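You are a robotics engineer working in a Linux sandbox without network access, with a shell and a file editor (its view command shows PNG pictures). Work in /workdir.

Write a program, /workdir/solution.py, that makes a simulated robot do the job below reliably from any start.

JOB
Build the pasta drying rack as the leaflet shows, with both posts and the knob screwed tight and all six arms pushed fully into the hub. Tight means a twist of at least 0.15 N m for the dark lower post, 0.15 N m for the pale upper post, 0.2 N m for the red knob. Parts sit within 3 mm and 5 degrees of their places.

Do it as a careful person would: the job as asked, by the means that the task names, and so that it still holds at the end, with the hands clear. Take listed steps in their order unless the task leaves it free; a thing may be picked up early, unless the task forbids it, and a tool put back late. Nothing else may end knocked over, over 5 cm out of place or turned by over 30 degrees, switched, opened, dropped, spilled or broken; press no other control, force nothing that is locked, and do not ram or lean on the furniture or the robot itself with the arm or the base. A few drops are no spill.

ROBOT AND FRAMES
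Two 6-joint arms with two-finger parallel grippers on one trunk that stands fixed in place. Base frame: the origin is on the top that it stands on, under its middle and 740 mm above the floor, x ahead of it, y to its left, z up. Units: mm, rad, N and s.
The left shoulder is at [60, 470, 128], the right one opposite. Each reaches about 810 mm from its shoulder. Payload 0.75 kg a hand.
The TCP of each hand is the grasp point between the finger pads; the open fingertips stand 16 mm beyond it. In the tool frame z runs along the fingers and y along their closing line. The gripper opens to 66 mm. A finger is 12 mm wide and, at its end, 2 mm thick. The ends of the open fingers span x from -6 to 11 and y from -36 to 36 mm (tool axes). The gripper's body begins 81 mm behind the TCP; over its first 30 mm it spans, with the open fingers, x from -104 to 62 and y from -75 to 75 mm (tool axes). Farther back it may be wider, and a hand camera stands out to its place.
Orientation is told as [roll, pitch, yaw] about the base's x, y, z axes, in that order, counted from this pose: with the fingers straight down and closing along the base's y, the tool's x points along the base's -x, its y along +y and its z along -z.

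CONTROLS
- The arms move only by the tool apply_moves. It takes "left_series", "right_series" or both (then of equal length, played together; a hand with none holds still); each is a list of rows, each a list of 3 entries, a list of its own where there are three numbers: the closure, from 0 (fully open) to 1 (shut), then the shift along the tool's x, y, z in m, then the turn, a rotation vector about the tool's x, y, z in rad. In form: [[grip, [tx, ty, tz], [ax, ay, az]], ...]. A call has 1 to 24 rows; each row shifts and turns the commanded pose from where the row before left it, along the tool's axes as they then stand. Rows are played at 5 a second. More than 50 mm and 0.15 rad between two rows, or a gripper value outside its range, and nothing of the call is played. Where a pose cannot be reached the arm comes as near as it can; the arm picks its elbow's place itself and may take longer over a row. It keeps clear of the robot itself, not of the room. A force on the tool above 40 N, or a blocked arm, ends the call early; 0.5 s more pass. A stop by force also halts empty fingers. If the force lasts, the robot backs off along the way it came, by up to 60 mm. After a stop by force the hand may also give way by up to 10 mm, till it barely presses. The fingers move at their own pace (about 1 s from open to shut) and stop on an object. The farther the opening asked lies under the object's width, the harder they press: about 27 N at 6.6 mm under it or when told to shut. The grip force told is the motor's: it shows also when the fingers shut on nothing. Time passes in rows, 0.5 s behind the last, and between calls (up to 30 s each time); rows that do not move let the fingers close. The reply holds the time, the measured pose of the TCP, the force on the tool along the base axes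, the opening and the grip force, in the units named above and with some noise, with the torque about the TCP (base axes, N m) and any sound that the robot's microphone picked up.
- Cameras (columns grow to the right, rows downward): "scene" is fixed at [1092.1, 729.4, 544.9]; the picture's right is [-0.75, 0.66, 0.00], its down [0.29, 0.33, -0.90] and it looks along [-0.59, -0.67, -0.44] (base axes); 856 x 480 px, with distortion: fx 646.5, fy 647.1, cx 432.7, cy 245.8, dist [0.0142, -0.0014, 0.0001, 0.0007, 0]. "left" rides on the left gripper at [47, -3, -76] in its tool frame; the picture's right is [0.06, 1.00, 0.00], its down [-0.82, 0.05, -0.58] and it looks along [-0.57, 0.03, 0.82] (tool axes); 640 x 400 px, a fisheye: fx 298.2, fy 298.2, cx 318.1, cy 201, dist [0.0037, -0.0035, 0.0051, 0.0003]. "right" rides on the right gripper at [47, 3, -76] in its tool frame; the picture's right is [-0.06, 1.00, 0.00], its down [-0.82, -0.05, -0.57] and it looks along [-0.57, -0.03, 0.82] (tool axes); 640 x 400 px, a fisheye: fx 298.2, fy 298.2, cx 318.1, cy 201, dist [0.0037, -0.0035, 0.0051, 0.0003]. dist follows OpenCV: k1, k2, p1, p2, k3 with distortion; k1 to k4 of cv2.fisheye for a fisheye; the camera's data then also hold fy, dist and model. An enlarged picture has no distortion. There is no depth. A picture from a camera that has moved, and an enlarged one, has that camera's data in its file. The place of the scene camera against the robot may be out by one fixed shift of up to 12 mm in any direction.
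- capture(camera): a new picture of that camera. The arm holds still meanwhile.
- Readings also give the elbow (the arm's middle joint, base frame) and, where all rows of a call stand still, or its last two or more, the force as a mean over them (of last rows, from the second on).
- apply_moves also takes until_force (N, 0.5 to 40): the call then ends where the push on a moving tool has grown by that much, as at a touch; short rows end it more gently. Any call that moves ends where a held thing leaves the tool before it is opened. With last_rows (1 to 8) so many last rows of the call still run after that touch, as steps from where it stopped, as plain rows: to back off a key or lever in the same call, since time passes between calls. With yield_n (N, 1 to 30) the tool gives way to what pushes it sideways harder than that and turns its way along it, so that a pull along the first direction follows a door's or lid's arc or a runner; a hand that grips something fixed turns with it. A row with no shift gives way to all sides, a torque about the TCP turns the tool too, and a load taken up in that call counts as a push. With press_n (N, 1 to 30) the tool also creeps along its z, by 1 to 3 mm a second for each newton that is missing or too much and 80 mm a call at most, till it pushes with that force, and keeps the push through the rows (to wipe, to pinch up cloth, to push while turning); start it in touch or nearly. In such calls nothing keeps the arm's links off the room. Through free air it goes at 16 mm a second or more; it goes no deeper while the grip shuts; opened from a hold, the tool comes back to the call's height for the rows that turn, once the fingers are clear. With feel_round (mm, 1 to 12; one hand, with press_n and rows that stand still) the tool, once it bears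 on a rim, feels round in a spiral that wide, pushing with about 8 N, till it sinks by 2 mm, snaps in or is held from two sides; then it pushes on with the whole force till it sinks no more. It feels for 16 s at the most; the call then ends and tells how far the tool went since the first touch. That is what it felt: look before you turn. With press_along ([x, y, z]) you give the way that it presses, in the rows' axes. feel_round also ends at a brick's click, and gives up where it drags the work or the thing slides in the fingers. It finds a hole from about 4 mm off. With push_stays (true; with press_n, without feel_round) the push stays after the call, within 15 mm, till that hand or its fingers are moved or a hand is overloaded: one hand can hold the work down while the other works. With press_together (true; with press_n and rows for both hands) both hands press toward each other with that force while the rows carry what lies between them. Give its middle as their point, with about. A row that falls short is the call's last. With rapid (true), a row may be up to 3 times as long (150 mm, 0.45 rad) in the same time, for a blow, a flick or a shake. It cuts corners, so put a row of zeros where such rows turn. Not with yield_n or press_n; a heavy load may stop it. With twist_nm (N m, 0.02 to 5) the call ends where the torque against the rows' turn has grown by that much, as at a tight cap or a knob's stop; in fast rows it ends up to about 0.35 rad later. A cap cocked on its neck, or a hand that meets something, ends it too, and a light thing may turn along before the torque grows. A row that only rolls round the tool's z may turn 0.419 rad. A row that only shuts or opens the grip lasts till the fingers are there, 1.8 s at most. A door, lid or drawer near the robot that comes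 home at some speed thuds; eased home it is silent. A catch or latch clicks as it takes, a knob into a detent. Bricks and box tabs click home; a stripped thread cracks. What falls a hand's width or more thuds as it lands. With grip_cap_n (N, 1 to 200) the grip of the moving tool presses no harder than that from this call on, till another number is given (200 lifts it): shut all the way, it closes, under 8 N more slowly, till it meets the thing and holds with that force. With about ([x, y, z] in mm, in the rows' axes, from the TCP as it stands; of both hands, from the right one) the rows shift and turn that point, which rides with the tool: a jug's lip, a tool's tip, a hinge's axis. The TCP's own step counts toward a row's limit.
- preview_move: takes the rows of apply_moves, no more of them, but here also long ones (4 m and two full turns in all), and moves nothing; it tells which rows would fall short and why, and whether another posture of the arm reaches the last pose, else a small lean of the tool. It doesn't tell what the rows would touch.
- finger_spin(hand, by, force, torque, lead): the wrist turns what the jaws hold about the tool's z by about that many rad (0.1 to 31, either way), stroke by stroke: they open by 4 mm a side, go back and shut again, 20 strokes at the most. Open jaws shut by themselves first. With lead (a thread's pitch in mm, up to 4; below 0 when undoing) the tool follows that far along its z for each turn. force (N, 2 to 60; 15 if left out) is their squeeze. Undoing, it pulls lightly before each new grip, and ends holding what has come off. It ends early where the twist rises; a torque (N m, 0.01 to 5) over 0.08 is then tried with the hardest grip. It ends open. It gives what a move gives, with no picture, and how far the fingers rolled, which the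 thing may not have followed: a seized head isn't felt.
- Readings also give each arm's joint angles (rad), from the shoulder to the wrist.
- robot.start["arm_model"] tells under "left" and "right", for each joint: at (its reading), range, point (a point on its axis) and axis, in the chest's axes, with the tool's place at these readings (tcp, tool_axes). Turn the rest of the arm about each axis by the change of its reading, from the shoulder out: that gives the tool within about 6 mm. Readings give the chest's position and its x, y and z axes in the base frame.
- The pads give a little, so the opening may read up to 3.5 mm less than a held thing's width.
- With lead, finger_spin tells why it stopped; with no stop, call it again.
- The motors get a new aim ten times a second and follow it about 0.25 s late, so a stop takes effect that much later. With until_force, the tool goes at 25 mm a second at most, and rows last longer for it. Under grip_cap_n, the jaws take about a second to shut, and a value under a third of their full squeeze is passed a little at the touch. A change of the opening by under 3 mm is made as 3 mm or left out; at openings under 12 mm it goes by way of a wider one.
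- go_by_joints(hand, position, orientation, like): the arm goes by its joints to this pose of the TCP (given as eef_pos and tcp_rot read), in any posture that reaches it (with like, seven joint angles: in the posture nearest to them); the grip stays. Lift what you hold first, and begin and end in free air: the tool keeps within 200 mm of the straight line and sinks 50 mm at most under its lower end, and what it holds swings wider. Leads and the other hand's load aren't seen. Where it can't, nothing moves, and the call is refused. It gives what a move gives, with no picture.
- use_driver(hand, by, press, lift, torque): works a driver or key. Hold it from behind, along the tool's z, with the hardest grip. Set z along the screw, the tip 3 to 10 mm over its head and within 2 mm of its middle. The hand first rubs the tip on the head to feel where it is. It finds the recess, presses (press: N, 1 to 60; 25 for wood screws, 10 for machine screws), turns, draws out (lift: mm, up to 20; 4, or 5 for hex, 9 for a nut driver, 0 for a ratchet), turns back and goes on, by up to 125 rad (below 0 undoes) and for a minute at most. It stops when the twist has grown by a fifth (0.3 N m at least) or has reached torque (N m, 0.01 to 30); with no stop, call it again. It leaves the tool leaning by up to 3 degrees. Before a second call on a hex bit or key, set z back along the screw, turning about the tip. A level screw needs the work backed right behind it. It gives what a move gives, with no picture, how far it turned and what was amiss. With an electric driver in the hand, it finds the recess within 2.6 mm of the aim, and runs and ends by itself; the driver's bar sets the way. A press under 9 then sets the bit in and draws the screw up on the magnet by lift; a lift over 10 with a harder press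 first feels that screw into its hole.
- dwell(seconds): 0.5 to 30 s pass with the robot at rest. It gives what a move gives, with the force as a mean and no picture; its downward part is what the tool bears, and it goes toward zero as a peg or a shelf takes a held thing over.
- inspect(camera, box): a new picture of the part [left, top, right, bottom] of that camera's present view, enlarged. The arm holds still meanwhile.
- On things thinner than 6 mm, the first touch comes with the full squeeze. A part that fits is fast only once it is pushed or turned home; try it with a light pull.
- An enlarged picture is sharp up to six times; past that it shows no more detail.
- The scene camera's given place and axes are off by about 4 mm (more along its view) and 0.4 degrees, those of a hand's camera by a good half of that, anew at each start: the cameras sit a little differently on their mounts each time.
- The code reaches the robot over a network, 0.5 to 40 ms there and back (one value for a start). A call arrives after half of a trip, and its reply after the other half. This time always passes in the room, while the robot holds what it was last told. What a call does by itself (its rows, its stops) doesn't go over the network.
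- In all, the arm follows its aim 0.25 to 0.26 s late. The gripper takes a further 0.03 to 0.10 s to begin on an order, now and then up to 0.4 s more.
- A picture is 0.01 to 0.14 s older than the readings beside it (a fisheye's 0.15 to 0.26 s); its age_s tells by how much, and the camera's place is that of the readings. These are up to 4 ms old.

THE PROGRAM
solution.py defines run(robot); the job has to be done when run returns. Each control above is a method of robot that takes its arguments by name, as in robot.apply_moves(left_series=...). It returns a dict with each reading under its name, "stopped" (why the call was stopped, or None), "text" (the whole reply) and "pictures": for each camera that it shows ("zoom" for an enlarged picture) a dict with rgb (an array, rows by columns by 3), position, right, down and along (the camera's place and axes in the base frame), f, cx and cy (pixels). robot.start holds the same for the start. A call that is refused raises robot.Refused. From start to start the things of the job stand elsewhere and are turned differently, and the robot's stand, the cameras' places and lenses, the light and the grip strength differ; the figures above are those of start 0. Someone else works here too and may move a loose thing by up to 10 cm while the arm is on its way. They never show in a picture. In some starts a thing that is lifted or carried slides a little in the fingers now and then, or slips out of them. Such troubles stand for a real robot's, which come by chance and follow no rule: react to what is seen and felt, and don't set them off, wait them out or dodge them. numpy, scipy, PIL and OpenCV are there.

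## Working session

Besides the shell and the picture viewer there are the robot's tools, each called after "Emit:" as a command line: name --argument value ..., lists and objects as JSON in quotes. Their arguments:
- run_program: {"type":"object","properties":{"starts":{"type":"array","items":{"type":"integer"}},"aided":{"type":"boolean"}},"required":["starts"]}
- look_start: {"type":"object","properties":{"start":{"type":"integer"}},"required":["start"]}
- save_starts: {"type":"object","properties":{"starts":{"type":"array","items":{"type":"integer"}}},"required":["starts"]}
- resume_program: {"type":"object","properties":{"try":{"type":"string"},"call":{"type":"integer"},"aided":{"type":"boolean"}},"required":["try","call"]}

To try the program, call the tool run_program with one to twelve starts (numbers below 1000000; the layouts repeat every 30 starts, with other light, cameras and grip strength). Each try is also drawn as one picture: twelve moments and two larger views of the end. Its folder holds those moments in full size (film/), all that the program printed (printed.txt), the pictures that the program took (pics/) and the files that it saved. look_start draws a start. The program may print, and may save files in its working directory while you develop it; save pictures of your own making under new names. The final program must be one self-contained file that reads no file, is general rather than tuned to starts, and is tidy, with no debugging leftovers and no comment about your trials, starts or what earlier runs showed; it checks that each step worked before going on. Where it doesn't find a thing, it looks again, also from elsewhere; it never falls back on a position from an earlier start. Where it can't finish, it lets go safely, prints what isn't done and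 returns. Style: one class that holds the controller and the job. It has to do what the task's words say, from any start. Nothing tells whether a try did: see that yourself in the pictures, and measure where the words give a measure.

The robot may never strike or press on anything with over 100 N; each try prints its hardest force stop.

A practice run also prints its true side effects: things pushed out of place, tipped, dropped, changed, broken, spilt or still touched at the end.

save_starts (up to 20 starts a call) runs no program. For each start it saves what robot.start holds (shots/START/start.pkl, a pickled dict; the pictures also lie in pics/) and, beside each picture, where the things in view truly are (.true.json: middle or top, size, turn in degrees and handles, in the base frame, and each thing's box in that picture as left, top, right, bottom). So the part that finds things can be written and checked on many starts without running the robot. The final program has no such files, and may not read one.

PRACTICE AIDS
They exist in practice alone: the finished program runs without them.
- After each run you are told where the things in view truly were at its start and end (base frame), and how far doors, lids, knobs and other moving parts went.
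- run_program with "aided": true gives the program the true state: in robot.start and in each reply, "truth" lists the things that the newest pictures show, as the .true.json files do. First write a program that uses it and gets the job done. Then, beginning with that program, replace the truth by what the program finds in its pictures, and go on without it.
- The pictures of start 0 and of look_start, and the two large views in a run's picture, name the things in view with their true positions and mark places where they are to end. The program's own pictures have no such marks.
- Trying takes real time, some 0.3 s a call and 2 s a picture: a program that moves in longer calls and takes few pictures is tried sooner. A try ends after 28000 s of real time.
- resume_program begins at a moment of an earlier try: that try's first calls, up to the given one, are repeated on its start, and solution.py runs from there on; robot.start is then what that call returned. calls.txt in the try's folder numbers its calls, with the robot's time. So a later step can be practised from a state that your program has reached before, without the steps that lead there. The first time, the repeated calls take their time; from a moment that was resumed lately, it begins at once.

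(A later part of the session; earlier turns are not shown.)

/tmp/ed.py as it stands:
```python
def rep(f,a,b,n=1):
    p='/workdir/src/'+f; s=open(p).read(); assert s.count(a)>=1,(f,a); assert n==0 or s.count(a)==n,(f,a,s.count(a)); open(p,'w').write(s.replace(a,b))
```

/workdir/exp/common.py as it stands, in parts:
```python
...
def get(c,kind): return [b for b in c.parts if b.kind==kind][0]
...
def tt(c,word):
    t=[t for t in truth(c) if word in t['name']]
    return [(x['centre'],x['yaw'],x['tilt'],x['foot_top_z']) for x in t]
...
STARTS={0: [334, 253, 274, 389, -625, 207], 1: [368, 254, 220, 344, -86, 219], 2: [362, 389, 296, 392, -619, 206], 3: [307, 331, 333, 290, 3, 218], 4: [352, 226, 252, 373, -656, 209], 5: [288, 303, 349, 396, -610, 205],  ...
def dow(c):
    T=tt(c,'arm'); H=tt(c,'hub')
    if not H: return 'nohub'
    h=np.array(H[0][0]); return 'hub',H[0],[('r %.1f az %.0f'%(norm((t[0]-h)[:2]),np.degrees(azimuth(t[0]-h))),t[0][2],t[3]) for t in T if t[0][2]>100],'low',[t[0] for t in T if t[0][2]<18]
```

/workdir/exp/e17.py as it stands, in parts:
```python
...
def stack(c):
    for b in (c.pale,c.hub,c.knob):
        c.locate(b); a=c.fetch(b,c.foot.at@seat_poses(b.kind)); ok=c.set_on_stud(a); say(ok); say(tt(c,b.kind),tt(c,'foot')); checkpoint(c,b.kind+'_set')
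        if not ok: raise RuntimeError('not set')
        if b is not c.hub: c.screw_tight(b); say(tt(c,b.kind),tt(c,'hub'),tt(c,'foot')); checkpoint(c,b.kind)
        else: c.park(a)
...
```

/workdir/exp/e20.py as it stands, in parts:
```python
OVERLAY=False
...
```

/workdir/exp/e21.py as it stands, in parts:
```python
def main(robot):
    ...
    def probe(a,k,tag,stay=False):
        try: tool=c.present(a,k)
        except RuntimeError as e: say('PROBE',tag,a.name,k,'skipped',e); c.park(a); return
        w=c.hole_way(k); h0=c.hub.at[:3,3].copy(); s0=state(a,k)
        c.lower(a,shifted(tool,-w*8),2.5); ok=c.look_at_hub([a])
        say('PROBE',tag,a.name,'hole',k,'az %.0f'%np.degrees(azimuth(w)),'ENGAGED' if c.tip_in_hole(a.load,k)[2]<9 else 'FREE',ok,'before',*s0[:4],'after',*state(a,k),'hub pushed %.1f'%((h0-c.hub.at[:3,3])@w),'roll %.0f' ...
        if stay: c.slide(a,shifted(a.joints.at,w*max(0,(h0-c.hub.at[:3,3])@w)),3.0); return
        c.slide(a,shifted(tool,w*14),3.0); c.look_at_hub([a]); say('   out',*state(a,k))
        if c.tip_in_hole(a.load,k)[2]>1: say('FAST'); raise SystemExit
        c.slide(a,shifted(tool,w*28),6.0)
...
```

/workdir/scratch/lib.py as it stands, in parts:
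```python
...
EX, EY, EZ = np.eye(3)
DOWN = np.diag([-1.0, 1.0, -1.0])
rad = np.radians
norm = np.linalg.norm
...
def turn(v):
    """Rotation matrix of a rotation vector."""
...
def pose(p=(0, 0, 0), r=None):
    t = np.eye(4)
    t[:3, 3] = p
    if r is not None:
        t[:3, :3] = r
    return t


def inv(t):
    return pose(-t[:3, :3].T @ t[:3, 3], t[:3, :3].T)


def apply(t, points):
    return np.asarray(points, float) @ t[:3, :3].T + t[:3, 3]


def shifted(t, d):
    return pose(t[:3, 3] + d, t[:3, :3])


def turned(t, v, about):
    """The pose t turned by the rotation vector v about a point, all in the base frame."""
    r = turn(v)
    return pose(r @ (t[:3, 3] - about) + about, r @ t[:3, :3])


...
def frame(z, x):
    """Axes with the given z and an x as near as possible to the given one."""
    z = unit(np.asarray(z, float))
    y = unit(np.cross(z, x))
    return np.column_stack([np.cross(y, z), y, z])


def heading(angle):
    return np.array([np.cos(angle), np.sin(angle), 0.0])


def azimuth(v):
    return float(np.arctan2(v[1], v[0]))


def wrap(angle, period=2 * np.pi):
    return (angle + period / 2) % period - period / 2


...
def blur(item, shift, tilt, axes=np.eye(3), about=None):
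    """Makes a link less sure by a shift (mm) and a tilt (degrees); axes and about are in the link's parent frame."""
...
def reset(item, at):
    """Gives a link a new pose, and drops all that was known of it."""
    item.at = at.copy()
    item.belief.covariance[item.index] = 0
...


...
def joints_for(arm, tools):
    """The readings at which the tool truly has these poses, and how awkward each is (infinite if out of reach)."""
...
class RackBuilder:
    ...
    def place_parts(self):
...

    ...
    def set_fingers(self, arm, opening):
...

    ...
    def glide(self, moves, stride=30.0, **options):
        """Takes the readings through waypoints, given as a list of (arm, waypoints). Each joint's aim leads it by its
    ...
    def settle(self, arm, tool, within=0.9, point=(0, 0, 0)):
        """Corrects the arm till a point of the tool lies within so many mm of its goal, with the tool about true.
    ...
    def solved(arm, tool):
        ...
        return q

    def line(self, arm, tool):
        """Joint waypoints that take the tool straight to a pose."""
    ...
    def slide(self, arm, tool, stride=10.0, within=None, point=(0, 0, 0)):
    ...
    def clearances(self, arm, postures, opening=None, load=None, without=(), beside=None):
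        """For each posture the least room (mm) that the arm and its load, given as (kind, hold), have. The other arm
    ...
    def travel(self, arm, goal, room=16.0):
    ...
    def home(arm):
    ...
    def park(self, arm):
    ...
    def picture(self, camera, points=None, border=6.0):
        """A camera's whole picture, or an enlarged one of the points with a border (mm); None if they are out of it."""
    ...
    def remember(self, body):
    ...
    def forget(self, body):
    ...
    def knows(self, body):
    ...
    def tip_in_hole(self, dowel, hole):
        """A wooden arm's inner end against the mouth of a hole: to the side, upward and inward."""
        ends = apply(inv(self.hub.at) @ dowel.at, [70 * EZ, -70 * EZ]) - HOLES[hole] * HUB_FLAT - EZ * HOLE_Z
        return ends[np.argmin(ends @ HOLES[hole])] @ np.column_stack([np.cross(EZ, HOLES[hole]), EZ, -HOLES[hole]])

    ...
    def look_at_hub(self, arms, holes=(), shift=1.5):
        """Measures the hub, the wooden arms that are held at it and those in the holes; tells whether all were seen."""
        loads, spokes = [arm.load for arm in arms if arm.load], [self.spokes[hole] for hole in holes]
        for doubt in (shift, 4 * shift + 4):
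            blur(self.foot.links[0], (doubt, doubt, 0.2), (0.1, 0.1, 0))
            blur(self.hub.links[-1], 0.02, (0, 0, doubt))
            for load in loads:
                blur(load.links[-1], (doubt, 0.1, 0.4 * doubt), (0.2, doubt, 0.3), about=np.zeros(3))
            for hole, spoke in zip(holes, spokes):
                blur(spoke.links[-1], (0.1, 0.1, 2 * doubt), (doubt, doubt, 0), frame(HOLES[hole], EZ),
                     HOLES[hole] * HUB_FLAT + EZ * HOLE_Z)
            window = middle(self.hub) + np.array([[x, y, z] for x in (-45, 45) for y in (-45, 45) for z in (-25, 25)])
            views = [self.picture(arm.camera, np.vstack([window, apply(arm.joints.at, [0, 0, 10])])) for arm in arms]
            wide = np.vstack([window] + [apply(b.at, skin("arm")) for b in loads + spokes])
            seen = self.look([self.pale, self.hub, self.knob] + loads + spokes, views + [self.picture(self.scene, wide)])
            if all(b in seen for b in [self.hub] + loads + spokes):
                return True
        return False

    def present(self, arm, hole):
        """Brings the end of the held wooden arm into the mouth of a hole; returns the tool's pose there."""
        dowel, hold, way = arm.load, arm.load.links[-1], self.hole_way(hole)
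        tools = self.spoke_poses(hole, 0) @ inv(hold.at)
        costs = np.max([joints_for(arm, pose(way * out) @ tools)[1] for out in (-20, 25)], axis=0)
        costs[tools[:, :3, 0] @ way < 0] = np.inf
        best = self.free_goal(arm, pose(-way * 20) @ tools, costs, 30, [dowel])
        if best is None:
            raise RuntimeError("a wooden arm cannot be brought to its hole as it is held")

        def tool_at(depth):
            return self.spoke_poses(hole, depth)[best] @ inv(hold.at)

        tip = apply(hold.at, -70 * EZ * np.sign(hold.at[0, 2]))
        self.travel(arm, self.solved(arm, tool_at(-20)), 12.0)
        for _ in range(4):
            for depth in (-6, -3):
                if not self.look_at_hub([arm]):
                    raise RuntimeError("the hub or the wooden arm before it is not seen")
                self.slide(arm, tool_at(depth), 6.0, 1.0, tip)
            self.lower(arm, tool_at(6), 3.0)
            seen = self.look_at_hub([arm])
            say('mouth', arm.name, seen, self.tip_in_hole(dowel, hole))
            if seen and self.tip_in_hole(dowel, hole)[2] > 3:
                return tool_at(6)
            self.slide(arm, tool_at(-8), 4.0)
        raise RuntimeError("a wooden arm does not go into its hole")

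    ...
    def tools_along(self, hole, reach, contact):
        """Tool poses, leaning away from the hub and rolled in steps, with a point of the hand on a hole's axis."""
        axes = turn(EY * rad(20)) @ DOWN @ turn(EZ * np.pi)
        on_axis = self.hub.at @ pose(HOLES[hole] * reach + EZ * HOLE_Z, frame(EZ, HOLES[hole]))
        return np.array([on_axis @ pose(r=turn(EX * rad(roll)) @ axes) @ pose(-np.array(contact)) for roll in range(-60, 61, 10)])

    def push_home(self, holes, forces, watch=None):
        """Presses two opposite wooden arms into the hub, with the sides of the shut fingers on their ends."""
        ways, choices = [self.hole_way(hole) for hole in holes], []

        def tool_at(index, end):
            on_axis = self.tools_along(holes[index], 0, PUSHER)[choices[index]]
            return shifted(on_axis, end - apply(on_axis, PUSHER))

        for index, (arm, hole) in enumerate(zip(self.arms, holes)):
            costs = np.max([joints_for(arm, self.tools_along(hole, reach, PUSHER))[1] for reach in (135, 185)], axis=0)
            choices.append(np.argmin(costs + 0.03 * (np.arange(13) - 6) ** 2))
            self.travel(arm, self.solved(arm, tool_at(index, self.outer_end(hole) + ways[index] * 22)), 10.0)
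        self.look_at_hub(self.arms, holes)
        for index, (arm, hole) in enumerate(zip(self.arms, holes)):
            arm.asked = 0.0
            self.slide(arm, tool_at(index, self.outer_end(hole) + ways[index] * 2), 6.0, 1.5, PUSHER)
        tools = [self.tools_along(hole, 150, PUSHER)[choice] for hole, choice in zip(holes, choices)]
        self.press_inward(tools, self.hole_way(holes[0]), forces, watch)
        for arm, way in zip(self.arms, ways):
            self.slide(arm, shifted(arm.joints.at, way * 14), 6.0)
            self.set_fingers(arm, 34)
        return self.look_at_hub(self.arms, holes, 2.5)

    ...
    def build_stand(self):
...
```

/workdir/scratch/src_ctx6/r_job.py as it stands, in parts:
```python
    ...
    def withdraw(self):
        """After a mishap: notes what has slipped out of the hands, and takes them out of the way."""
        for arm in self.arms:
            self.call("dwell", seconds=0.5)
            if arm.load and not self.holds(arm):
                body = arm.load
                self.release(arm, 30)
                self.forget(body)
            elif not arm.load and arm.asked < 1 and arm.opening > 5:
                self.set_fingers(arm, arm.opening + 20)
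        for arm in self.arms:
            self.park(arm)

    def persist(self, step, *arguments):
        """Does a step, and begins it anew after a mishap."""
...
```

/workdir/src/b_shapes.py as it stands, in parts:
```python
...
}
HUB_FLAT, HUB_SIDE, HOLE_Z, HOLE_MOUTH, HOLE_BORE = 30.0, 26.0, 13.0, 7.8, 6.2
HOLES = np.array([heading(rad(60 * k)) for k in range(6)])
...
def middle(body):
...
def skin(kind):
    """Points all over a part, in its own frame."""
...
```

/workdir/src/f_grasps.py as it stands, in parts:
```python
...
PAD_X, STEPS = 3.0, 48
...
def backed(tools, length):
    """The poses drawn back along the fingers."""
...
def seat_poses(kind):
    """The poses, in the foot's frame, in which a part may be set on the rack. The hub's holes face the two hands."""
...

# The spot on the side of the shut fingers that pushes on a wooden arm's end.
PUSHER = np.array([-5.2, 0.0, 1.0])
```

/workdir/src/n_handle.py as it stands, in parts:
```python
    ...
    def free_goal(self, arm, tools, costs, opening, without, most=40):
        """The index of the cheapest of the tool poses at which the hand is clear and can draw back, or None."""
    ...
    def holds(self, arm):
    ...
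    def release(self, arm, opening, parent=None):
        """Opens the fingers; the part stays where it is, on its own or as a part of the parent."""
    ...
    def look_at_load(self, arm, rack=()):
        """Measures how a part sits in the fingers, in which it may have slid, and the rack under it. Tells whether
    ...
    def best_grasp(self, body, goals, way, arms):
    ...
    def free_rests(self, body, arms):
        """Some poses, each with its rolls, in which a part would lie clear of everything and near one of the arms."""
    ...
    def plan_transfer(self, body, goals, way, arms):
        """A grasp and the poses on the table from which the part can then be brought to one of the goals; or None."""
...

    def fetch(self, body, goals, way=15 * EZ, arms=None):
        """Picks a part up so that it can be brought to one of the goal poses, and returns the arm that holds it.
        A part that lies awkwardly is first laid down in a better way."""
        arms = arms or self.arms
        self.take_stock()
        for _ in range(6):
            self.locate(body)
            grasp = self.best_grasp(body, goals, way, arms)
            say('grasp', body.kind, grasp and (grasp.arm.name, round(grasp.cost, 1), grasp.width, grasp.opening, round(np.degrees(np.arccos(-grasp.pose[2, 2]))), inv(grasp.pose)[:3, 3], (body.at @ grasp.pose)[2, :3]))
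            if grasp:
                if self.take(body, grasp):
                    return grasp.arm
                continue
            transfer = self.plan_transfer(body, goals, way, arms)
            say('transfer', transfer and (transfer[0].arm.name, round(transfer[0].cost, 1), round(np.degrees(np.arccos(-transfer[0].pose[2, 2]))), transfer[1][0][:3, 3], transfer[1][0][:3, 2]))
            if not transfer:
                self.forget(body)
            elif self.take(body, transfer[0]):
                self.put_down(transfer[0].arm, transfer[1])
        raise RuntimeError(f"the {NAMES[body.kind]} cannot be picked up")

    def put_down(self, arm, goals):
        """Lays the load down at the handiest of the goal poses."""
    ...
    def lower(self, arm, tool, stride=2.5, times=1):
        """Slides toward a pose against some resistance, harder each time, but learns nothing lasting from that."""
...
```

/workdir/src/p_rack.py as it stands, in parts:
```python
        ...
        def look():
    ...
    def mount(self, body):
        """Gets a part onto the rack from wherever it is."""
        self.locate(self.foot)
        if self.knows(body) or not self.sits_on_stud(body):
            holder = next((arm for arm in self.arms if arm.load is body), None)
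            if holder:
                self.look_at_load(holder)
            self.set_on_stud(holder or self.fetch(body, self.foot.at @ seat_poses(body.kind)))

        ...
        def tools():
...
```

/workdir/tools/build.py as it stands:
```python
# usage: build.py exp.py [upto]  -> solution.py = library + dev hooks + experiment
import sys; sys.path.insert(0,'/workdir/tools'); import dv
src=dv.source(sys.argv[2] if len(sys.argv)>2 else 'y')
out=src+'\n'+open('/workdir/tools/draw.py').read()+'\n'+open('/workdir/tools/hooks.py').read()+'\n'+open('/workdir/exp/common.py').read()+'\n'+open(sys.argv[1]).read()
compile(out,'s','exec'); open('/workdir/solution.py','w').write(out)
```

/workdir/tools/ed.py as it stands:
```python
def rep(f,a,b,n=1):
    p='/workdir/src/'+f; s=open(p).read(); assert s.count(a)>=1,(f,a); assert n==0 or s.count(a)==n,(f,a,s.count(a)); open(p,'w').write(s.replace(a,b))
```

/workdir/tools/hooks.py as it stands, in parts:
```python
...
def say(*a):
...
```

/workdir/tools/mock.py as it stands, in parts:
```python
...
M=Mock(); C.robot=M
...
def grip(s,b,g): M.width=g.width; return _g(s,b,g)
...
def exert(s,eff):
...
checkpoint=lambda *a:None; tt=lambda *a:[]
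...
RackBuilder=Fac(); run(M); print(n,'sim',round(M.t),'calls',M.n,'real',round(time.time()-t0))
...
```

```bash
cd /workdir && cp -r src scratch/src_ctx7 && cat > src/q_spokes.py <<'EOF'

    # ------------------------------------------------------------ the wooden arms

    def hole_way(self, hole):
        return self.hub.at[:3, :3] @ HOLES[hole]

    def spoke_pose(self, hole, depth, roll=0.0, end=1):
        """The pose of a wooden arm with one end or the other so deep in a hole. Without roll, its upper side is up."""
        way = HOLES[hole]
        return self.hub.at @ pose(way * (HUB_FLAT + 70 - depth) + EZ * HOLE_Z, turn(way * roll) @ frame(way * end, EZ))

    def tool_for(self, arm, hole, depth, roll):
        hold = arm.load.links[-1].at
        return self.spoke_pose(hole, depth, roll, np.sign(hold[0, 2])) @ inv(hold)

    def tip_in_hole(self, dowel, hole):
        """A wooden arm's inner end against the mouth of a hole: to the side, upward and inward."""
        ends = apply(inv(self.hub.at) @ dowel.at, [70 * EZ, -70 * EZ]) - HOLES[hole] * HUB_FLAT - EZ * HOLE_Z
        return ends[np.argmin(ends @ HOLES[hole])] @ np.column_stack([np.cross(EZ, HOLES[hole]), EZ, -HOLES[hole]])

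    def depth_in(self, dowel, hole):
        """How deep a wooden arm sits in a hole; below zero if it is not in it."""
        side, up, depth = self.tip_in_hole(dowel, hole)
        return depth if np.hypot(side, up) < 3.5 and depth < HOLE_DEPTH + 6 else min(depth, -1.0)

    def on_spoke(self, hole, reach):
        """The point of a wooden arm's axis that lies so far from the hub's, and its way from there to the hole's axis."""
        dowel, way, centre = self.spokes[hole], self.hole_way(hole), apply(self.hub.at, EZ * HOLE_Z)
        point = apply(dowel.at, EZ * (reach - (dowel.at[:3, 3] - centre) @ way) / (dowel.at[:3, 2] @ way))
        return point, centre + way * reach - point

    def outer_end(self, hole):
        dowel = self.spokes[hole]
        return apply(dowel.at, 70 * EZ * np.sign(dowel.at[:3, 2] @ self.hole_way(hole)))

    def look_at_hub(self, arms, holes=(), shift=1.5):
        """Measures the hub, the wooden arms that are held at it and those in the holes; tells whether all were seen."""
        loads, spokes = [arm.load for arm in arms if arm.load], [self.spokes[hole] for hole in holes]
        for doubt in (shift, 4 * shift + 4):
            blur(self.foot.links[0], (doubt, doubt, 0.2), (0.1, 0.1, 0))
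            blur(self.hub.links[-1], 0.02, (0, 0, doubt))
            for load in loads:
                blur(load.links[-1], (doubt, 0.1, 0.4 * doubt), (0.2, doubt, 0.3), about=np.zeros(3))
            for hole, spoke in zip(holes, spokes):
                blur(spoke.links[-1], (0.1, 0.1, min(2 * doubt, 8)), (min(doubt, 4), min(doubt, 4), 0),
                     frame(HOLES[hole], EZ), HOLES[hole] * (HUB_FLAT - 6) + EZ * HOLE_Z)
            window = middle(self.hub) + np.array([[x, y, z] for x in (-45, 45) for y in (-45, 45) for z in (-25, 25)])
            views = [self.picture(arm.camera, np.vstack([window, apply(arm.joints.at, [0, 0, 10])])) for arm in arms]
            wide = np.vstack([window] + [apply(b.at, skin("arm")) for b in loads + spokes])
            seen = self.look([self.pale, self.hub, self.knob] + loads + spokes, views + [self.picture(self.scene, wide)])
            if all(b in seen for b in [self.hub] + loads + spokes):
                return all(self.depth_in(spoke, hole) > 2 for hole, spoke in zip(holes, spokes))
        return False

    def watch_hub(self, arms, holes=(), shift=1.5):
        if not self.look_at_hub(arms, holes, shift):
            raise RuntimeError("the hub or a wooden arm at it is not seen where it should be")

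    def is_filled(self, hole, arms=()):
        """Looks whether a wooden arm that is out of the hands is in a hole, and counts it to the rack or as lost."""
        dowel = self.spokes.get(hole) or next((b for b in self.dowels if not self.knows(b)), None)
        if dowel is None:
            return False
        depth = self.depth_in(dowel, hole) if hole in self.spokes else 0
        self.forget(dowel)
        reset(dowel.links[0], inv(self.hub.at) @ self.spoke_pose(hole, depth if depth > 2 else 10))
        dowel.links, self.spokes[hole] = self.hub.links + dowel.links, dowel
        self.remember(dowel)
        self.rack = [b for b in self.rack if b is not dowel]
        if self.look_at_hub(arms, [hole], 2.5):
            self.rack.append(dowel)
        else:
            self.forget(self.spokes.pop(hole))
        return hole in self.spokes

    def fetch_dowel(self, arm, hole):
        """Picks a wooden arm up, a lost one first, so that it can be offered to a hole with as little roll as may be."""
        dowel = min((b for b in self.dowels if b not in self.rack and b is not arm.other.load),
                    key=lambda b: norm(middle(b) - arm.shoulder) * self.knows(b))
        choices = [np.array([self.spoke_pose(hole, 14, rad(roll), end) for roll in rolls for end in (1, -1)])
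                   for rolls in ((0,), (-6, 6), range(0, 360, 10))]
        self.fetch(dowel, choices, self.hole_way(hole) * 40, [arm])

    def free_rolls(self, arm, hole, depths, opening):
        """What it costs to hold the wooden arm at a hole, for each of ROLLS."""
        q, costs = joints_for(arm, np.array([[self.tool_for(arm, hole, depth, roll) for roll in ROLLS] for depth in depths]))
        costs, upright = costs.max(0), np.array([self.tool_for(arm, hole, 0, roll)[2, 2] < -0.42 for roll in ROLLS])
        usable = np.isfinite(costs) & upright
        if usable.any():
            usable[usable] = self.clearances(arm, q[-1, usable], opening) > 2
        return np.where(usable, costs, np.inf)

    def present(self, arm, hole):
        """Brings the end of the held wooden arm into the mouth of a hole; returns its roll there."""
        dowel, hold = arm.load, arm.load.links[-1].at
        costs = self.free_rolls(arm, hole, (-22, 14), 34) + np.minimum(((ROLLS - self.first_roll(arm, hole)) / rad(4)) ** 2, 12)
        if not np.isfinite(costs).any():
            self.put_down(arm, np.vstack(self.free_rests(dowel, [arm])))
            raise RuntimeError("a wooden arm cannot be brought to its hole as it is held")
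        roll, tip = ROLLS[costs.argmin()], apply(hold, -70 * EZ * np.sign(hold[0, 2]))
        self.travel(arm, self.solved(arm, self.tool_for(arm, hole, -22, roll)), 12.0)
        for _ in range(4):
            for depth in (-6, -3):
                self.watch_load(arm)
                self.slide(arm, self.tool_for(arm, hole, depth, roll), 6.0, 1.0, tip)
            if self.try_depth(arm, hole, 5, roll) > 2.5:
                return roll
            self.slide(arm, self.tool_for(arm, hole, -8, roll), 4.0)
        raise RuntimeError("a wooden arm does not go into its hole")

    def first_roll(self, arm, hole):
        return 0.0

    def watch_load(self, arm):
        seen = self.look_at_hub([arm])
        if not self.holds(arm):
            raise RuntimeError("a wooden arm slipped out of the fingers")
        if not seen and not (self.look_at_load(arm) and self.look_at_hub([arm])):
            raise RuntimeError("the hub or the wooden arm before it is not seen")

    def try_depth(self, arm, hole, depth, roll):
        """Moves the held wooden arm gently toward a depth in its hole; returns the depth that it has then."""
        self.lower(arm, self.tool_for(arm, hole, depth, roll), 2.5)
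        self.watch_load(arm)
        say('try', arm.name, hole, depth, 'roll %.0f' % np.degrees(roll), self.tip_in_hole(arm.load, hole), self.hub.at[:3, 3])
        return self.depth_in(arm.load, hole)

    def twist(self, arm, hole, roll):
        """Rolls the held wooden arm a step farther in its hole, if need be with a new grip; returns the tool's roll."""
        free = np.roll(np.isfinite(self.free_rolls(arm, hole, (2, 14), 30)), -np.abs(wrap(ROLLS - roll)).argmin())
        ahead, behind = (np.argmin(side) * (ROLLS[1] - ROLLS[0]) for side in (free[1:], free[:0:-1]))
        if ahead < TWIST_STEP:
            self.set_fingers(arm, 26)
            for step in np.linspace(0, behind, 5)[1:]:
                self.slide(arm, self.tool_for(arm, hole, 14, roll - step), 8.0)
            roll, ahead = roll - behind, ahead + behind
            self.settle(arm, self.tool_for(arm, hole, 14, roll), 1.2)
            self.set_fingers(arm, 0.0)
            self.watch_load(arm)
        roll += min(ahead, TWIST_STEP)
        self.twisted += min(ahead, TWIST_STEP)
        self.lower(arm, self.tool_for(arm, hole, 14, roll), 6.0)
        return roll

    def insert(self, arm, hole):
        """Puts a wooden arm into a hole till its tight part holds it. One that finds no hold is twisted and tried again."""
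        self.watch_hub([], (), 3.0)
        if not arm.load:
            self.fetch_dowel(arm, hole)
        roll = self.present(arm, hole)
        self.twisted = roll
        for _ in range(16):
            rest = self.hub.at[:3, 3]
            if self.try_depth(arm, hole, 13.5, roll) < 9.3:
                say('CAUGHT', arm.name, hole, 'az %.0f' % np.degrees(azimuth(self.hole_way(hole))), 'twist %.0f' % np.degrees(self.twisted), 'rho %.0f' % np.degrees(np.arcsin(arm.joints.at[2, 1])))
                break
            roll, rest = self.twist(arm, hole, roll), self.hub.at[:3, 3]
            if self.try_depth(arm, hole, 7, roll) > 11.5:
                say('CAUGHT LATE', arm.name, hole, 'twist %.0f' % np.degrees(self.twisted))
                break
            self.try_depth(arm, hole, 3.5, roll)
        else:
            say('NEVER CAUGHT')
        way = self.hole_way(hole)
        self.lower(arm, shifted(arm.joints.at, 0.8 * way * (way @ (rest - self.hub.at[:3, 3]))), 3.0)
        self.leave_in_hole(arm, hole)
        if not self.is_filled(hole, [arm]):
            raise RuntimeError("a wooden arm did not stay in its hole")
        self.park(arm)

    def leave_in_hole(self, arm, hole):
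        self.spokes[hole] = arm.load
        self.release(arm, 34, self.hub)
        self.slide(arm, backed(arm.joints.at, 35), 8.0)

    def press_inward(self, tools, way):
        """The left hand pushes against the way and the right one along it, harder step by step and then less again.
        A hand that is driven back pushes harder, so the rack stays where it is."""
        leads, farthest = [arm.lead for arm in self.arms], np.full(2, -np.inf)

        def push(forces):
            return self.exert([(arm, tool, -arm.side * way * force) for arm, tool, force in zip(self.arms, tools, forces)])

        for force in [*range(3, PUSH, 3), PUSH, PUSH]:
            gone = np.array([-arm.side * way @ arm.joints.at[:3, 3] for arm in self.arms])
            farthest = np.maximum(farthest, gone)
            stopped = push(force + np.clip(0.6 * (farthest - gone - 1), 0, 5))
            self.watch(force)
            if stopped or max(norm(arm.force) for arm in self.arms) > 34 or (farthest - gone).max() > 14:
                break
        for share in (0.7, 0.4, 0.15) if not stopped else ():
            push([force * share] * 2)
        for arm, lead in zip(self.arms, leads):
            arm.lead = lead
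        self.glide([(arm, [arm.q]) for arm in self.arms])

    def watch(self, force):
        pass

    def tools_along(self, hole, reach, contact):
        """Tool poses, leaning away from the hub and rolled in steps, with a point of the hand on a hole's axis."""
        axes = turn(EY * rad(20)) @ DOWN @ turn(EZ * np.pi)
        on_axis = self.hub.at @ pose(HOLES[hole] * reach + EZ * HOLE_Z, frame(EZ, HOLES[hole]))
        return np.array([on_axis @ pose(r=turn(EX * rad(roll)) @ axes) @ pose(-np.array(contact)) for roll in LEANS])

    def handiest(self, arm, tools, opening, hole):
        """Of rows of tool poses, one row for each of LEANS, the one that is easiest and begins clear of everything."""
        costs = joints_for(arm, tools)[1].max(1) + (LEANS / 50) ** 2
        best = self.free_goal(arm, tools[:, 0], costs, opening, [self.spokes[hole]])
        if best is None:
            raise RuntimeError(f"the {arm.name} hand does not get to a wooden arm")
        return best

    def push_home(self, holes):
        """Presses two opposite wooden arms into the hub, with the sides of the shut fingers on their ends."""
        choices = []

        def tool_at(index, gap):
            on_axis = self.tools_along(holes[index], 0, PUSHER)[choices[index]]
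            return shifted(on_axis, self.outer_end(holes[index]) + self.hole_way(holes[index]) * gap - apply(on_axis, PUSHER))

        for index, (arm, hole) in enumerate(zip(self.arms, holes)):
            arm.asked = 34
            choices.append(self.handiest(arm, np.stack([self.tools_along(hole, r, PUSHER) for r in (186, 140)], 1), 34, hole))
            self.travel(arm, self.solved(arm, tool_at(index, 22)), 10.0)
        self.watch_hub(self.arms, holes)
        for index, arm in enumerate(self.arms):
            arm.asked = 0.0
            self.slide(arm, tool_at(index, 2), 6.0, 1.2, PUSHER)
        self.press_inward([self.tools_along(hole, 150, PUSHER)[i] for hole, i in zip(holes, choices)], self.hole_way(holes[0]))
        for arm, hole in zip(self.arms, holes):
            arm.asked = 0.0
        self.glide([(arm, self.line(arm, shifted(arm.joints.at, self.hole_way(hole) * 16))) for arm, hole in zip(self.arms, holes)], 5.0)
        for arm in self.arms:
            self.set_fingers(arm, 34)
        self.watch_hub(self.arms, holes, 4.0)
        self.watch('pushed')
        if min(self.depth_in(self.spokes[hole], hole) for hole in holes) < HOLE_DEPTH - 1.2:
            raise RuntimeError("a wooden arm has not gone all the way into the hub")

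    def fit_pair(self, holes):
        for arm, hole in zip(self.arms, holes):
            if arm.load or not self.is_filled(hole):
                self.insert(arm, hole)
        self.push_home(holes)

    def pinch_spokes(self, hands, angle=0.0):
        """Grips wooden arms on the rack, given as (arm, hole), in a way that lets the rack be turned by the angle."""
        for arm, hole in hands:
            turns = np.array([turned(np.eye(4), -EZ * a, self.hub.at[:3, 3]) for a in np.linspace(0, angle, 8)])
            best = self.handiest(arm, turns @ self.tools_along(hole, PINCH_REACH, PINCH)[:, None], 34, hole)

            def tool():
                return shifted(self.tools_along(hole, PINCH_REACH, PINCH)[best], -self.on_spoke(hole, PINCH_REACH)[1])

            arm.asked = 34
            self.travel(arm, self.solved(arm, backed(tool(), 30)), 10.0)
            self.watch_hub([arm], [hole])
            self.slide(arm, tool(), 8.0, 1.2)
        for arm, _ in hands:
            self.set_fingers(arm, 0.0)

    def turn_rack(self, holes, angle):
        """Turns the rack clockwise, the way that tightens it, by the two opposite wooden arms that the hands grip."""
        centre, before = self.hub.at[:3, 3], [arm.joints.at[:3, 3] for arm in self.arms]
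        turns = np.array([turned(np.eye(4), -EZ * a, centre) for a in np.linspace(0, angle, 20)[1:]])
        leads = [arm.lead for arm in self.arms]
        self.glide([(arm, list(self.solved(arm, turns @ arm.joints.at))) for arm in self.arms], 12.0)
        after = [arm.joints.at[:3, 3] for arm in self.arms]
        for arm, lead in zip(self.arms, leads):
            arm.lead = lead
        own, base = self.hub.links[-1], self.foot.links[0]
        own.at = own.at @ pose(r=turn(EZ * wrap(azimuth(after[0] - after[1]) - azimuth(before[0] - before[1]))))
        base.at = shifted(base.at, (np.mean(after, 0) - np.mean(before, 0)) * [1, 1, 0])
        self.place_parts()

    def straighten(self, hands, angle=0.0):
        """Grips wooden arms, turns the rack by them if an angle is given, and sets them true to their holes."""
        arms, holes = zip(*hands)
        self.pinch_spokes(hands, angle + rad(4) * (angle > 0))
        if angle:
            self.turn_rack(holes, angle)
        for attempt in range(6):
            self.watch_hub(arms, holes, 1.5 if attempt else 4.0)
            self.watch('straighten')
            misses = [(arm, self.on_spoke(hole, PINCH_REACH)[1]) for arm, hole in hands]
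            misses = [(arm, miss) for arm, miss in misses if norm(miss) > 1.0]
            if not misses:
                break
            self.glide([(arm, self.line(arm, shifted(arm.joints.at, miss))) for arm, miss in misses], 2.5)
        for arm in arms:
            self.set_fingers(arm, 34)
        for arm in arms:
            self.slide(arm, backed(arm.joints.at, 32), 8.0)
        self.watch_hub(arms, holes)
        self.watch('let go')
        if max(norm(self.on_spoke(hole, 80)[1]) for hole in holes) > 1.6:
            raise RuntimeError("a wooden arm does not stand straight")

    def turn_on(self, holes, last):
        """Sets a pair of wooden arms straight and, but for the last, turns the next pair of holes toward the hands."""
        angle = 0.0 if last else wrap(azimuth(self.hole_way((holes[0] + 1) % 6)) - FACING)
        self.straighten(list(zip(self.arms, holes)), angle * (angle > rad(12)))
        for arm in self.arms:
            self.park(arm)

    def fit_spokes(self):
        self.persist(self.watch_hub, [], (), 4.0)
        first = max(range(6), key=lambda hole: self.hole_way(hole) @ heading(FACING))
        for pair in range(3):
            holes = self.holes = (first + pair) % 6, (first + pair + 3) % 6
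            self.persist(self.fit_pair, holes)
            checkpoint(self, 'pair%d' % pair)
            self.persist(self.turn_on, holes, pair == 2)
            say('PAIR DONE', pair, dow(self))
EOF
cat > scratch/edit1.py <<'EOF'
exec(open('/workdir/tools/ed.py').read())
rep('src/b_shapes.py','HUB_FLAT, HUB_SIDE, HOLE_Z, HOLE_MOUTH, HOLE_BORE = 30.0, 26.0, 13.0, 7.8, 6.2','HUB_FLAT, HUB_SIDE, HOLE_Z, HOLE_MOUTH, HOLE_DEPTH = 30.0, 26.0, 13.0, 7.8, 18.5')
rep('src/f_grasps.py','''# The spot on the side of the shut fingers that pushes on a wooden arm's end.
PUSHER = np.array([-5.2, 0.0, 1.0])''','''# The spot on the side of the shut fingers that pushes on a wooden arm's end, and the force (N) that drives it home.
PUSHER, PUSH = np.array([-5.2, 0.0, 1.0]), 30
# The spot between the pads that grips a wooden arm on the rack, and how far from the hub's axis it does so.
PINCH, PINCH_REACH = np.array([PAD_X, 0.0, 2.0]), 115.0
# The bearing of the hole that the left hand fills; rolls about a wooden arm's axis, of itself and (degrees) of the hand.
FACING, TWIST_STEP = rad(100), rad(27)
ROLLS, LEANS = rad(np.arange(-180, 180, 3)), np.arange(-60, 61, 10)''')
rep('src/n_handle.py','''    def fetch(self, body, goals, way=15 * EZ, arms=None):
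        """Picks a part up so that it can be brought to one of the goal poses, and returns the arm that holds it.
        A part that lies awkwardly is first laid down in a better way."""''','''    def fetch(self, body, choices, way=15 * EZ, arms=None):
        """Picks a part up so that it can be brought to a goal pose, from the first of several sets that allows it, and
        returns the arm that holds it. A part that lies awkwardly is first laid down in a better way."""''')
rep('src/n_handle.py','''            grasp = self.best_grasp(body, goals, way, arms)
            say(''','''            grasp = next(filter(None, (self.best_grasp(body, goals, way, arms) for goals in choices)), None)
            say(''')
rep('src/n_handle.py','transfer = self.plan_transfer(body, goals, way, arms)','transfer = self.plan_transfer(body, choices[-1], way, arms)')
rep('src/p_rack.py','self.fetch(body, self.foot.at @ seat_poses(body.kind))','self.fetch(body, [self.foot.at @ seat_poses(body.kind)])')
rep('src/r_job.py','''            elif not arm.load and''','''            elif arm.load in self.dowels and self.hub in self.rack:
                for hole in (hole for hole in range(6) if arm.load and self.depth_in(arm.load, hole) > 2):
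                    self.leave_in_hole(arm, hole)
            elif not arm.load and''')
EOF
python3 scratch/edit1.py; grep -n HOLE_BORE src/*; cat tools/mock.py; cat tools/mocks.sh
```

```text
src/b_shapes.py:23:HUB_FLAT, HUB_SIDE, HOLE_Z, HOLE_MOUTH, HOLE_BORE = 30.0, 26.0, 13.0, 7.8, 6.2
# kinematic smoke test: python3 tools/mock.py N [func]   (solution.py must be built)
import sys,os,pickle,time
MD=os.environ.get('MOCKDIR','/workdir/scratch/mock'); os.makedirs(MD,exist_ok=True); os.chdir(MD)
exec(compile(open('/workdir/solution.py').read(),'/workdir/solution.py','exec'))
if 'truth_bodies' not in globals(): exec(open('/workdir/tools/draw.py').read())
exec(open('/workdir/tools/fake.py').read())
n=int(sys.argv[1]); C,T=fake(n%100); add_loose(C,T,n//100); C.foot.links[0].at[:3,:3]=np.eye(3); C.place_parts(); C.rack=[C.foot]
for b in C.parts:
    if b.kind=='hub' or b.kind=='foot': pass
class Mock:
    Refused=KeyError
    def __init__(s): s.start=C.robot.start; s.cmd={a.name:a.q+SAG for a in C.arms}; s.op={a.name:66.0 for a in C.arms}; s.t=0; s.n=0; s.width=30
    def reply(s):
        r={'stopped':None,'text':''}; s.n+=1
        for a in C.arms:
            q=s.cmd[a.name]-SAG; t=forward(a,q); k=a.name+'_'
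            r.update({k+'eef_pos':t[:3,3],k+'tcp_rot':Rotation.from_matrix(t[:3,:3]@DOWN).as_euler('xyz'),k+'joint angles':np.insert(q*a.sign,2,0),k+'ft_force':[0,0,0],k+'torque':[0,0,0],k+'opening':s.op[a.name],k+'grasp_force':0})
        return r
    def apply_moves(s,left_series=None,right_series=None,**kw):
        for a,rows in zip(C.arms,(left_series,right_series)):
            if rows:
                assert len(rows)<=24; t=forward(a,s.cmd[a.name])
                for g,d,v in rows:
                    assert 0<=g<=1 and norm(d)<=.05 and norm(v)<=.15,(d,v); t=t@pose(np.array(d)*1000,turn(v))
                q=inverse(a,t)[0]; assert norm(forward(a,q)-t)<.01,'unreachable'; s.cmd[a.name]=q; s.op[a.name]=66*(1-g) if g<1 else s.width-1
        s.t+=.5+.2*len(left_series or right_series); return s.reply()
    def dwell(s,**k): return s.reply()
    def capture(s,**k): return s.reply()
M=Mock(); C.robot=M
for a in C.arms: a.aim=a.q+SAG
RackBuilder.survey=lambda s:None; RackBuilder.picture=lambda s,*a,**k:None
RackBuilder.look=lambda s,b,v:(s.place_parts(),list(b))[1]
RackBuilder.find=lambda s,b,*a,**k:(s.knows(b) or s.remember(b),True)[1]
_g=RackBuilder.grip
def grip(s,b,g): M.width=g.width; return _g(s,b,g)
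RackBuilder.grip=grip
_t=RackBuilder.turn_once
def turn_once(s,a,tools,o):
    _t(s,a,tools,o); b=s.rack[-1]; b.links[-1].at[2,3]-=min(PITCH*(len(tools)-1)/STEPS,max(0,s.height_over_seat(b)-.3)); s.place_parts()
RackBuilder.turn_once=turn_once
_e=RackBuilder.exert
def exert(s,eff):
    for a,tool,f in eff:
        for h,d in s.spokes.items():
            if s.hole_way(h)@f<-.9*norm(f) and s.tip_in_hole(d,h)[2]<20: d.links[-1].at[:3,3]-=HOLES[h]*min(3,20.01-s.tip_in_hole(d,h)[2])
    return _e(s,[(a,t,f*.02) for a,t,f in eff])
RackBuilder.exert=exert
checkpoint=lambda *a:None; tt=lambda *a:[]
_R=RackBuilder; t0=time.time()
class Fac:
    def __call__(s,r): return C
    def __getattr__(s,k): return getattr(_R,k)
RackBuilder=Fac(); run(M); print(n,'sim',round(M.t),'calls',M.n,'real',round(time.time()-t0))
if len(sys.argv)>2: exec(open('/workdir/'+sys.argv[2]).read())
#!/bin/bash
# tools/mocks.sh N... : runs the mock on each, prints troubles
for n in "$@"; do echo $n; done | xargs -P 2 -I{} sh -c 'MOCKDIR=/workdir/scratch/mock{} timeout 500 python3 /workdir/tools/mock.py {} 2>&1 | tail -1 > /tmp/mock{}.out; grep "^\[.*\(TROUBLE\|skipped\|explore\|transfer\)\|^[A-Za-z]*Error" /workdir/scratch/mock{}/log.txt | cut -c1-110 | tr "\n" ";" | cut -c1-500 >> /tmp/mock{}.out'
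for n in "$@"; do cat /tmp/mock$n.out | tr "\n" " "; echo; doneTraceback (most recent call last):
  File "/workdir/scratch/edit1.py", line 2, in <module>
    rep('src/b_shapes.py','HUB_FLAT, HUB_SIDE, HOLE_Z, HOLE_MOUTH, HOLE_BORE = 30.0, 26.0, 13.0, 7.8, 6.2','HUB_FLAT, HUB_SIDE, HOLE_Z, HOLE_MOUTH, HOLE_DEPTH = 30.0, 26.0, 13.0, 7.8, 18.5')
    ~~~^^^^^^^^^^^^^^^^^^^^^^^^^^^^^^^^^^^^^^^^^^^^^^^^^^^^^^^^^^^^^^^^^^^^^^^^^^^^^^^^^^^^^^^^^^^^^^^^^^^^^^^^^^^^^^^^^^^^^^^^^^^^^^^^^^^^^^^^^^^^^^^^^^^^^^^^^^^^^^^^^^^^^^^^^^^^^^^^^^^^^^^
  File "<string>", line 2, in rep
FileNotFoundError: [Errno 2] No such file or directory: '/workdir/src/src/b_shapes.py'
```

```bash
cd /workdir && sed -i "s#rep('src/#rep('#" scratch/edit1.py && python3 scratch/edit1.py && python3 - <<'EOF'
exec(open('/workdir/tools/ed.py').read())
rep('q_spokes.py','''        ahead, behind = (np.argmin(side) * (ROLLS[1] - ROLLS[0]) for side in (free[1:], free[:0:-1]))
        if ahead < TWIST_STEP:
            self.set_fingers(arm, 26)
            for step in np.linspace(0, behind, 5)[1:]:
                self.slide(arm, self.tool_for(arm, hole, 14, roll - step), 8.0)
            roll, ahead = roll - behind, ahead + behind
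''','''        ahead, behind = (np.argmin(side) * (ROLLS[1] - ROLLS[0]) for side in (free[:0:-1], free[1:])[::int(arm.side)])
        if ahead < TWIST_STEP:
            self.set_fingers(arm, 26)
            behind = min(behind, 2 * TWIST_STEP)
            for step in np.linspace(0, behind, 4)[1:]:
                self.slide(arm, self.tool_for(arm, hole, 14, roll + arm.side * step), 8.0)
            roll, ahead = roll + arm.side * behind, ahead + behind
''')
rep('q_spokes.py','''        roll += min(ahead, TWIST_STEP)
        self.twisted += min(ahead, TWIST_STEP)
''','''        roll -= arm.side * min(ahead, TWIST_STEP)
        self.twisted -= arm.side * min(ahead, TWIST_STEP)
''')
s=open('tools/mock.py').read()
s=s.replace("checkpoint=lambda *a:None;","""_d=RackBuilder.try_depth
def try_depth(s,a,h,d,r):
    M.width=12
    return _d(s,a,h,min(d,6.5) if d>9 and abs(wrap(s.twisted,np.pi))<.35 else d,r)
RackBuilder.try_depth=try_depth; dow=lambda c:''
checkpoint=lambda *a:None;""")
s=s.replace("s.tip_in_hole(d,h)[2]<20:","s.tip_in_hole(d,h)[2]<18.5:").replace("20.01-","18.51-")
open('tools/mock.py','w').write(s)
EOF
cat >> exp/common.py <<'EOF'
def dow(c):
    T=tt(c,'arm'); H=tt(c,'hub')
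    if not H: return 'nohub'
    h=np.array(H[0][0]); out=[]
    for t in T:
        if t[0][2]>100:
            d=np.array(t[0])-h; az=azimuth(d); off=wrap(az-rad(H[0][1]),rad(60))
            out.append('az%.0f r%.1f lat%.1f z%.0f yaw%.0f t%d'%(np.degrees(az),norm(d[:2]),off*norm(d[:2]),t[0][2],wrap(t[1]-H[0][1],60),t[2]))
    return 'hub %s | '%(H[0][:3],)+' | '.join(out)+' low %s'%[t[0] for t in T if t[0][2]<18]
def start_number(robot):
    return min(STARTS,key=lambda k:norm(np.array(STARTS[k])-np.r_[robot.start['left_eef_pos'],robot.start['right_eef_pos']]))
def watch(c,f):
    if not isinstance(f,str):
        if not WATCH_PUSH or f%6: return
        c.look_at_hub(c.arms,c.holes)
    w=c.hole_way(c.holes[0]); F=[round(float(a.force@np.cross(EZ,heading(a.q[0]))/(a.side*w@np.cross(EZ,heading(a.q[0])))),1) for a in c.arms]
    say('WATCH',f,'hub',c.hub.at[:3,3].round(1),'yaw %.1f'%np.degrees(azimuth(w)),'depth',np.array([c.tip_in_hole(c.spokes[k],k)[2] for k in c.holes]).round(1),'off80',*[np.array([m@np.cross(EZ,c.hole_way(k)),m[2]]).round(1) for k in c.holes for m in [-c.on_spoke(k,80)[1]]],'F',F,'|F|',[round(float(norm(a.force))) for a in c.arms])
WATCH_PUSH=True; RackBuilder.watch=watch
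EOF
cat > exp/e22.py <<'EOF'
def main(robot):
    global OVERLAY
    c=RackBuilder(robot); n=start_number(robot); say('start',n)
    def first_roll(s,arm,hole):
        return -arm.side*rad(39)*(n%2==1 and len(s.spokes)==(0,3)[arm.side<0])
    RackBuilder.first_roll=first_roll
    c.build_stand(); OVERLAY=True
    c.fit_spokes(); say('END',dow(c))
EOF
python3 tools/build.py exp/e22.py && nproc && time tools/mocks.sh 3 5
```

```text
2
3 sim 2128 calls 1168 real 21 [625] TROUBLE fit_pair a wooden arm does not go into its hole Traceback (most recent call last):;RuntimeError: a wooden arm does not go into its hole;[860] TROUBLE fit_pair a wooden arm does not go into its hole Traceback (most recent call last):;RuntimeError: a wooden arm does not go into its hole;[937] TROUBLE fit_pair a wooden arm does not go into its hole ;[1014] TROUBLE fit_pair a wooden arm does not go into its hole ;[1091] TROUBLE fit_pair a wooden arm does not go into its hole ;[1168] TR 
5 sim 2081 calls 1134 real 18 [215] TROUBLE mount the hub cannot be brought to its place as it is held Traceback (most recent call last):;RuntimeError: the hub cannot be brought to its place as it is held;[660] explore left 1 0.0s;[822] TROUBLE fit_pair a wooden arm does not go into its hole Traceback (most recent call last):;RuntimeError: a wooden arm does not go into its hole;[900] TROUBLE fit_pair a wooden arm does not go into its hole ;[978] TROUBLE fit_pair a wooden arm does not go into its hole ;[1056] TROUBLE fit_pair 
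real	0m22.007s
user	0m39.839s
sys	0m0.560s
```

```bash
cd /workdir && grep -v "look\|  end" scratch/mock3/log.txt | sed -n '/DONE knob/,$p' | sed 's/np.float64//g' | cut -c1-200 | head -40;  grep -v "look\|  end" scratch/mock5/log.txt | sed -n '/grasp hub/,/DONE hub/p' | cut -c1-200 | head -30
```

```text
[308] DONE knob 0.90 []
[308] grasp arm ('left', (0.9), np.int64(12), (36.0), 70, array([-10.16,  -0.  ,   5.79]), array([-0.34,  0.  , -0.94]))
[345] try left 4 5 roll 0 [-0.52 -3.65  5.36] [429.99   0.57 214.6 ]
[363] try left 4 5 roll 0 [-0.53 -3.29  5.37] [429.99   0.57 214.6 ]
[364] try left 4 6.50 roll 0 [0.27 2.35 6.28] [429.99   0.57 214.6 ]
[364] CAUGHT left 4 az 88 twist 0 rho 1
[368] grasp arm ('right', (0.7), np.int64(12), (36.0), 110, array([-10.16,  -0.  ,   5.79]), array([-0.34,  0.  , -0.94]))
[405] try right 1 5 roll 0 [ 0.57 -3.72  5.32] [429.99   0.57 214.6 ]
[423] try right 1 5 roll 0 [ 0.77 -2.75  5.62] [429.99   0.57 214.6 ]
[424] try right 1 6.50 roll 0 [-0.06  2.97  6.54] [429.99   0.57 214.6 ]
[424] CAUGHT right 1 az -92 twist 0 rho -1
[448] WATCH 6 hub [430.    0.6 214.6] yaw 88.0 depth [12.2 12.7] off80 [-0. -0.] [-0. -0.] F [0.0, -0.0] |F| [0, 0]
[450] WATCH 12 hub [430.    0.6 214.6] yaw 88.0 depth [18.2 18.5] off80 [ 0. -0.] [-0. -0.] F [0.0, -0.0] |F| [0, 0]
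[452] WATCH 18 hub [430.    0.6 214.6] yaw 88.0 depth [18.5 18.5] off80 [ 0. -0.] [-0. -0.] F [0.0, -0.0] |F| [0, 0]
[454] WATCH 24 hub [430.    0.6 214.6] yaw 88.0 depth [18.5 18.5] off80 [ 0. -0.] [-0. -0.] F [0.0, -0.0] |F| [0, 0]
[456] WATCH 30 hub [430.    0.6 214.6] yaw 88.0 depth [18.5 18.5] off80 [ 0. -0.] [-0. -0.] F [0.0, -0.0] |F| [0, 0]
[457] WATCH 30 hub [430.    0.6 214.6] yaw 88.0 depth [18.5 18.5] off80 [ 0. -0.] [-0. -0.] F [0.0, -0.0] |F| [0, 0]
[464] WATCH pushed hub [430.    0.6 214.6] yaw 88.0 depth [18.5 18.5] off80 [ 0. -0.] [-0. -0.] F [0.0, -0.0] |F| [0, 0]
[485] WATCH straighten hub [430.9   2.  214.6] yaw 39.8 depth [18.5 18.5] off80 [ 0. -0.] [-0. -0.] F [0.0, 0.0] |F| [0, 0]
[489] WATCH let go hub [430.9   2.  214.6] yaw 39.8 depth [18.5 18.5] off80 [ 0. -0.] [-0. -0.] F [0.0, 0.0] |F| [0, 0]
[491] PAIR DONE 0 
[491] grasp arm ('left', (0.6), np.int64(12), (36.0), 70, array([-10.16,  -0.  ,   5.79]), array([-0.34,  0.  , -0.94]))
[528] try left 5 5 roll 0 [-0.55 -3.11  5.65] [430.93   2.02 214.6 ]
[529] try left 5 6.50 roll 0 [0.08 2.54 6.38] [430.93   2.02 214.6 ]
[529] CAUGHT left 5 az 100 twist 0 rho 1
[533] grasp arm ('right', (1.5), np.int64(12), (36.0), 110, array([-10.16,  -0.  ,   5.79]), array([-0.34,  0.  , -0.94]))
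[570] try right 2 5 roll 0 [ 0.57 -3.66  5.27] [430.93   2.02 214.6 ]
[588] try right 2 5 roll 0 [ 0.43 -3.68  5.09] [430.93   2.02 214.6 ]
[606] try right 2 5 roll 0 [ 0.55 -3.74  5.14] [430.93   2.02 214.6 ]
[624] try right 2 5 roll 0 [ 0.64 -3.62  5.18] [430.93   2.02 214.6 ]
[625] TROUBLE fit_pair a wooden arm does not go into its hole Traceback (most recent call last):
  File "/workdir/solution.py", line 2338, in persist
    return step(*arguments)
  File "/workdir/solution.py", line 2242, in fit_pair
    self.insert(arm, hole)
    ~~~~~~~~~~~^^^^^^^^^^^
  File "/workdir/solution.py", line 2148, in insert
    roll = self.present(arm, hole)
  File "/workdir/solution.py", line 2106, in present
    raise RuntimeError("a wooden arm does not go into its hole")
[182] grasp hub ('right', np.float64(2.2), np.int64(30), np.float64(54.0), 45, array([-20.69,  -0.  ,  34.69]), array([ 0.71,  0.  , -0.71]))
[215] TROUBLE mount the hub cannot be brought to its place as it is held Traceback (most recent call last):
  File "/workdir/solution.py", line 2338, in persist
    return step(*arguments)
  File "/workdir/solution.py", line 1903, in mount
    self.set_on_stud(holder or self.fetch(body, [self.foot.at @ seat_poses(body.kind)]))
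    ~~~~~~~~~~~~~~~~^^^^^^^^^^^^^^^^^^^^^^^^^^^^^^^^^^^^^^^^^^^^^^^^^^^^^^^^^^^^^^^^^^^^
  File "/workdir/solution.py", line 1867, in set_on_stud
    raise RuntimeError(f"the {name} cannot be brought to its place as it is held")
RuntimeError: the hub cannot be brought to its place as it is held

[217] grasp hub ('right', np.float64(1.5), np.int64(30), np.float64(54.0), 55, array([-24.44,  -0.  ,  30.21]), array([-0.57,  0.  , -0.82]))
[240] hover [ -0.06  -0.04 264.55] [-0.  0.]
[242] down [  0.63   0.47 205.18] [0.28 0.5 ] [0 0 0]
[244] sits True 0.00 [0. 0.] [0. 0.]
[248] DONE hub 0.60 []
```

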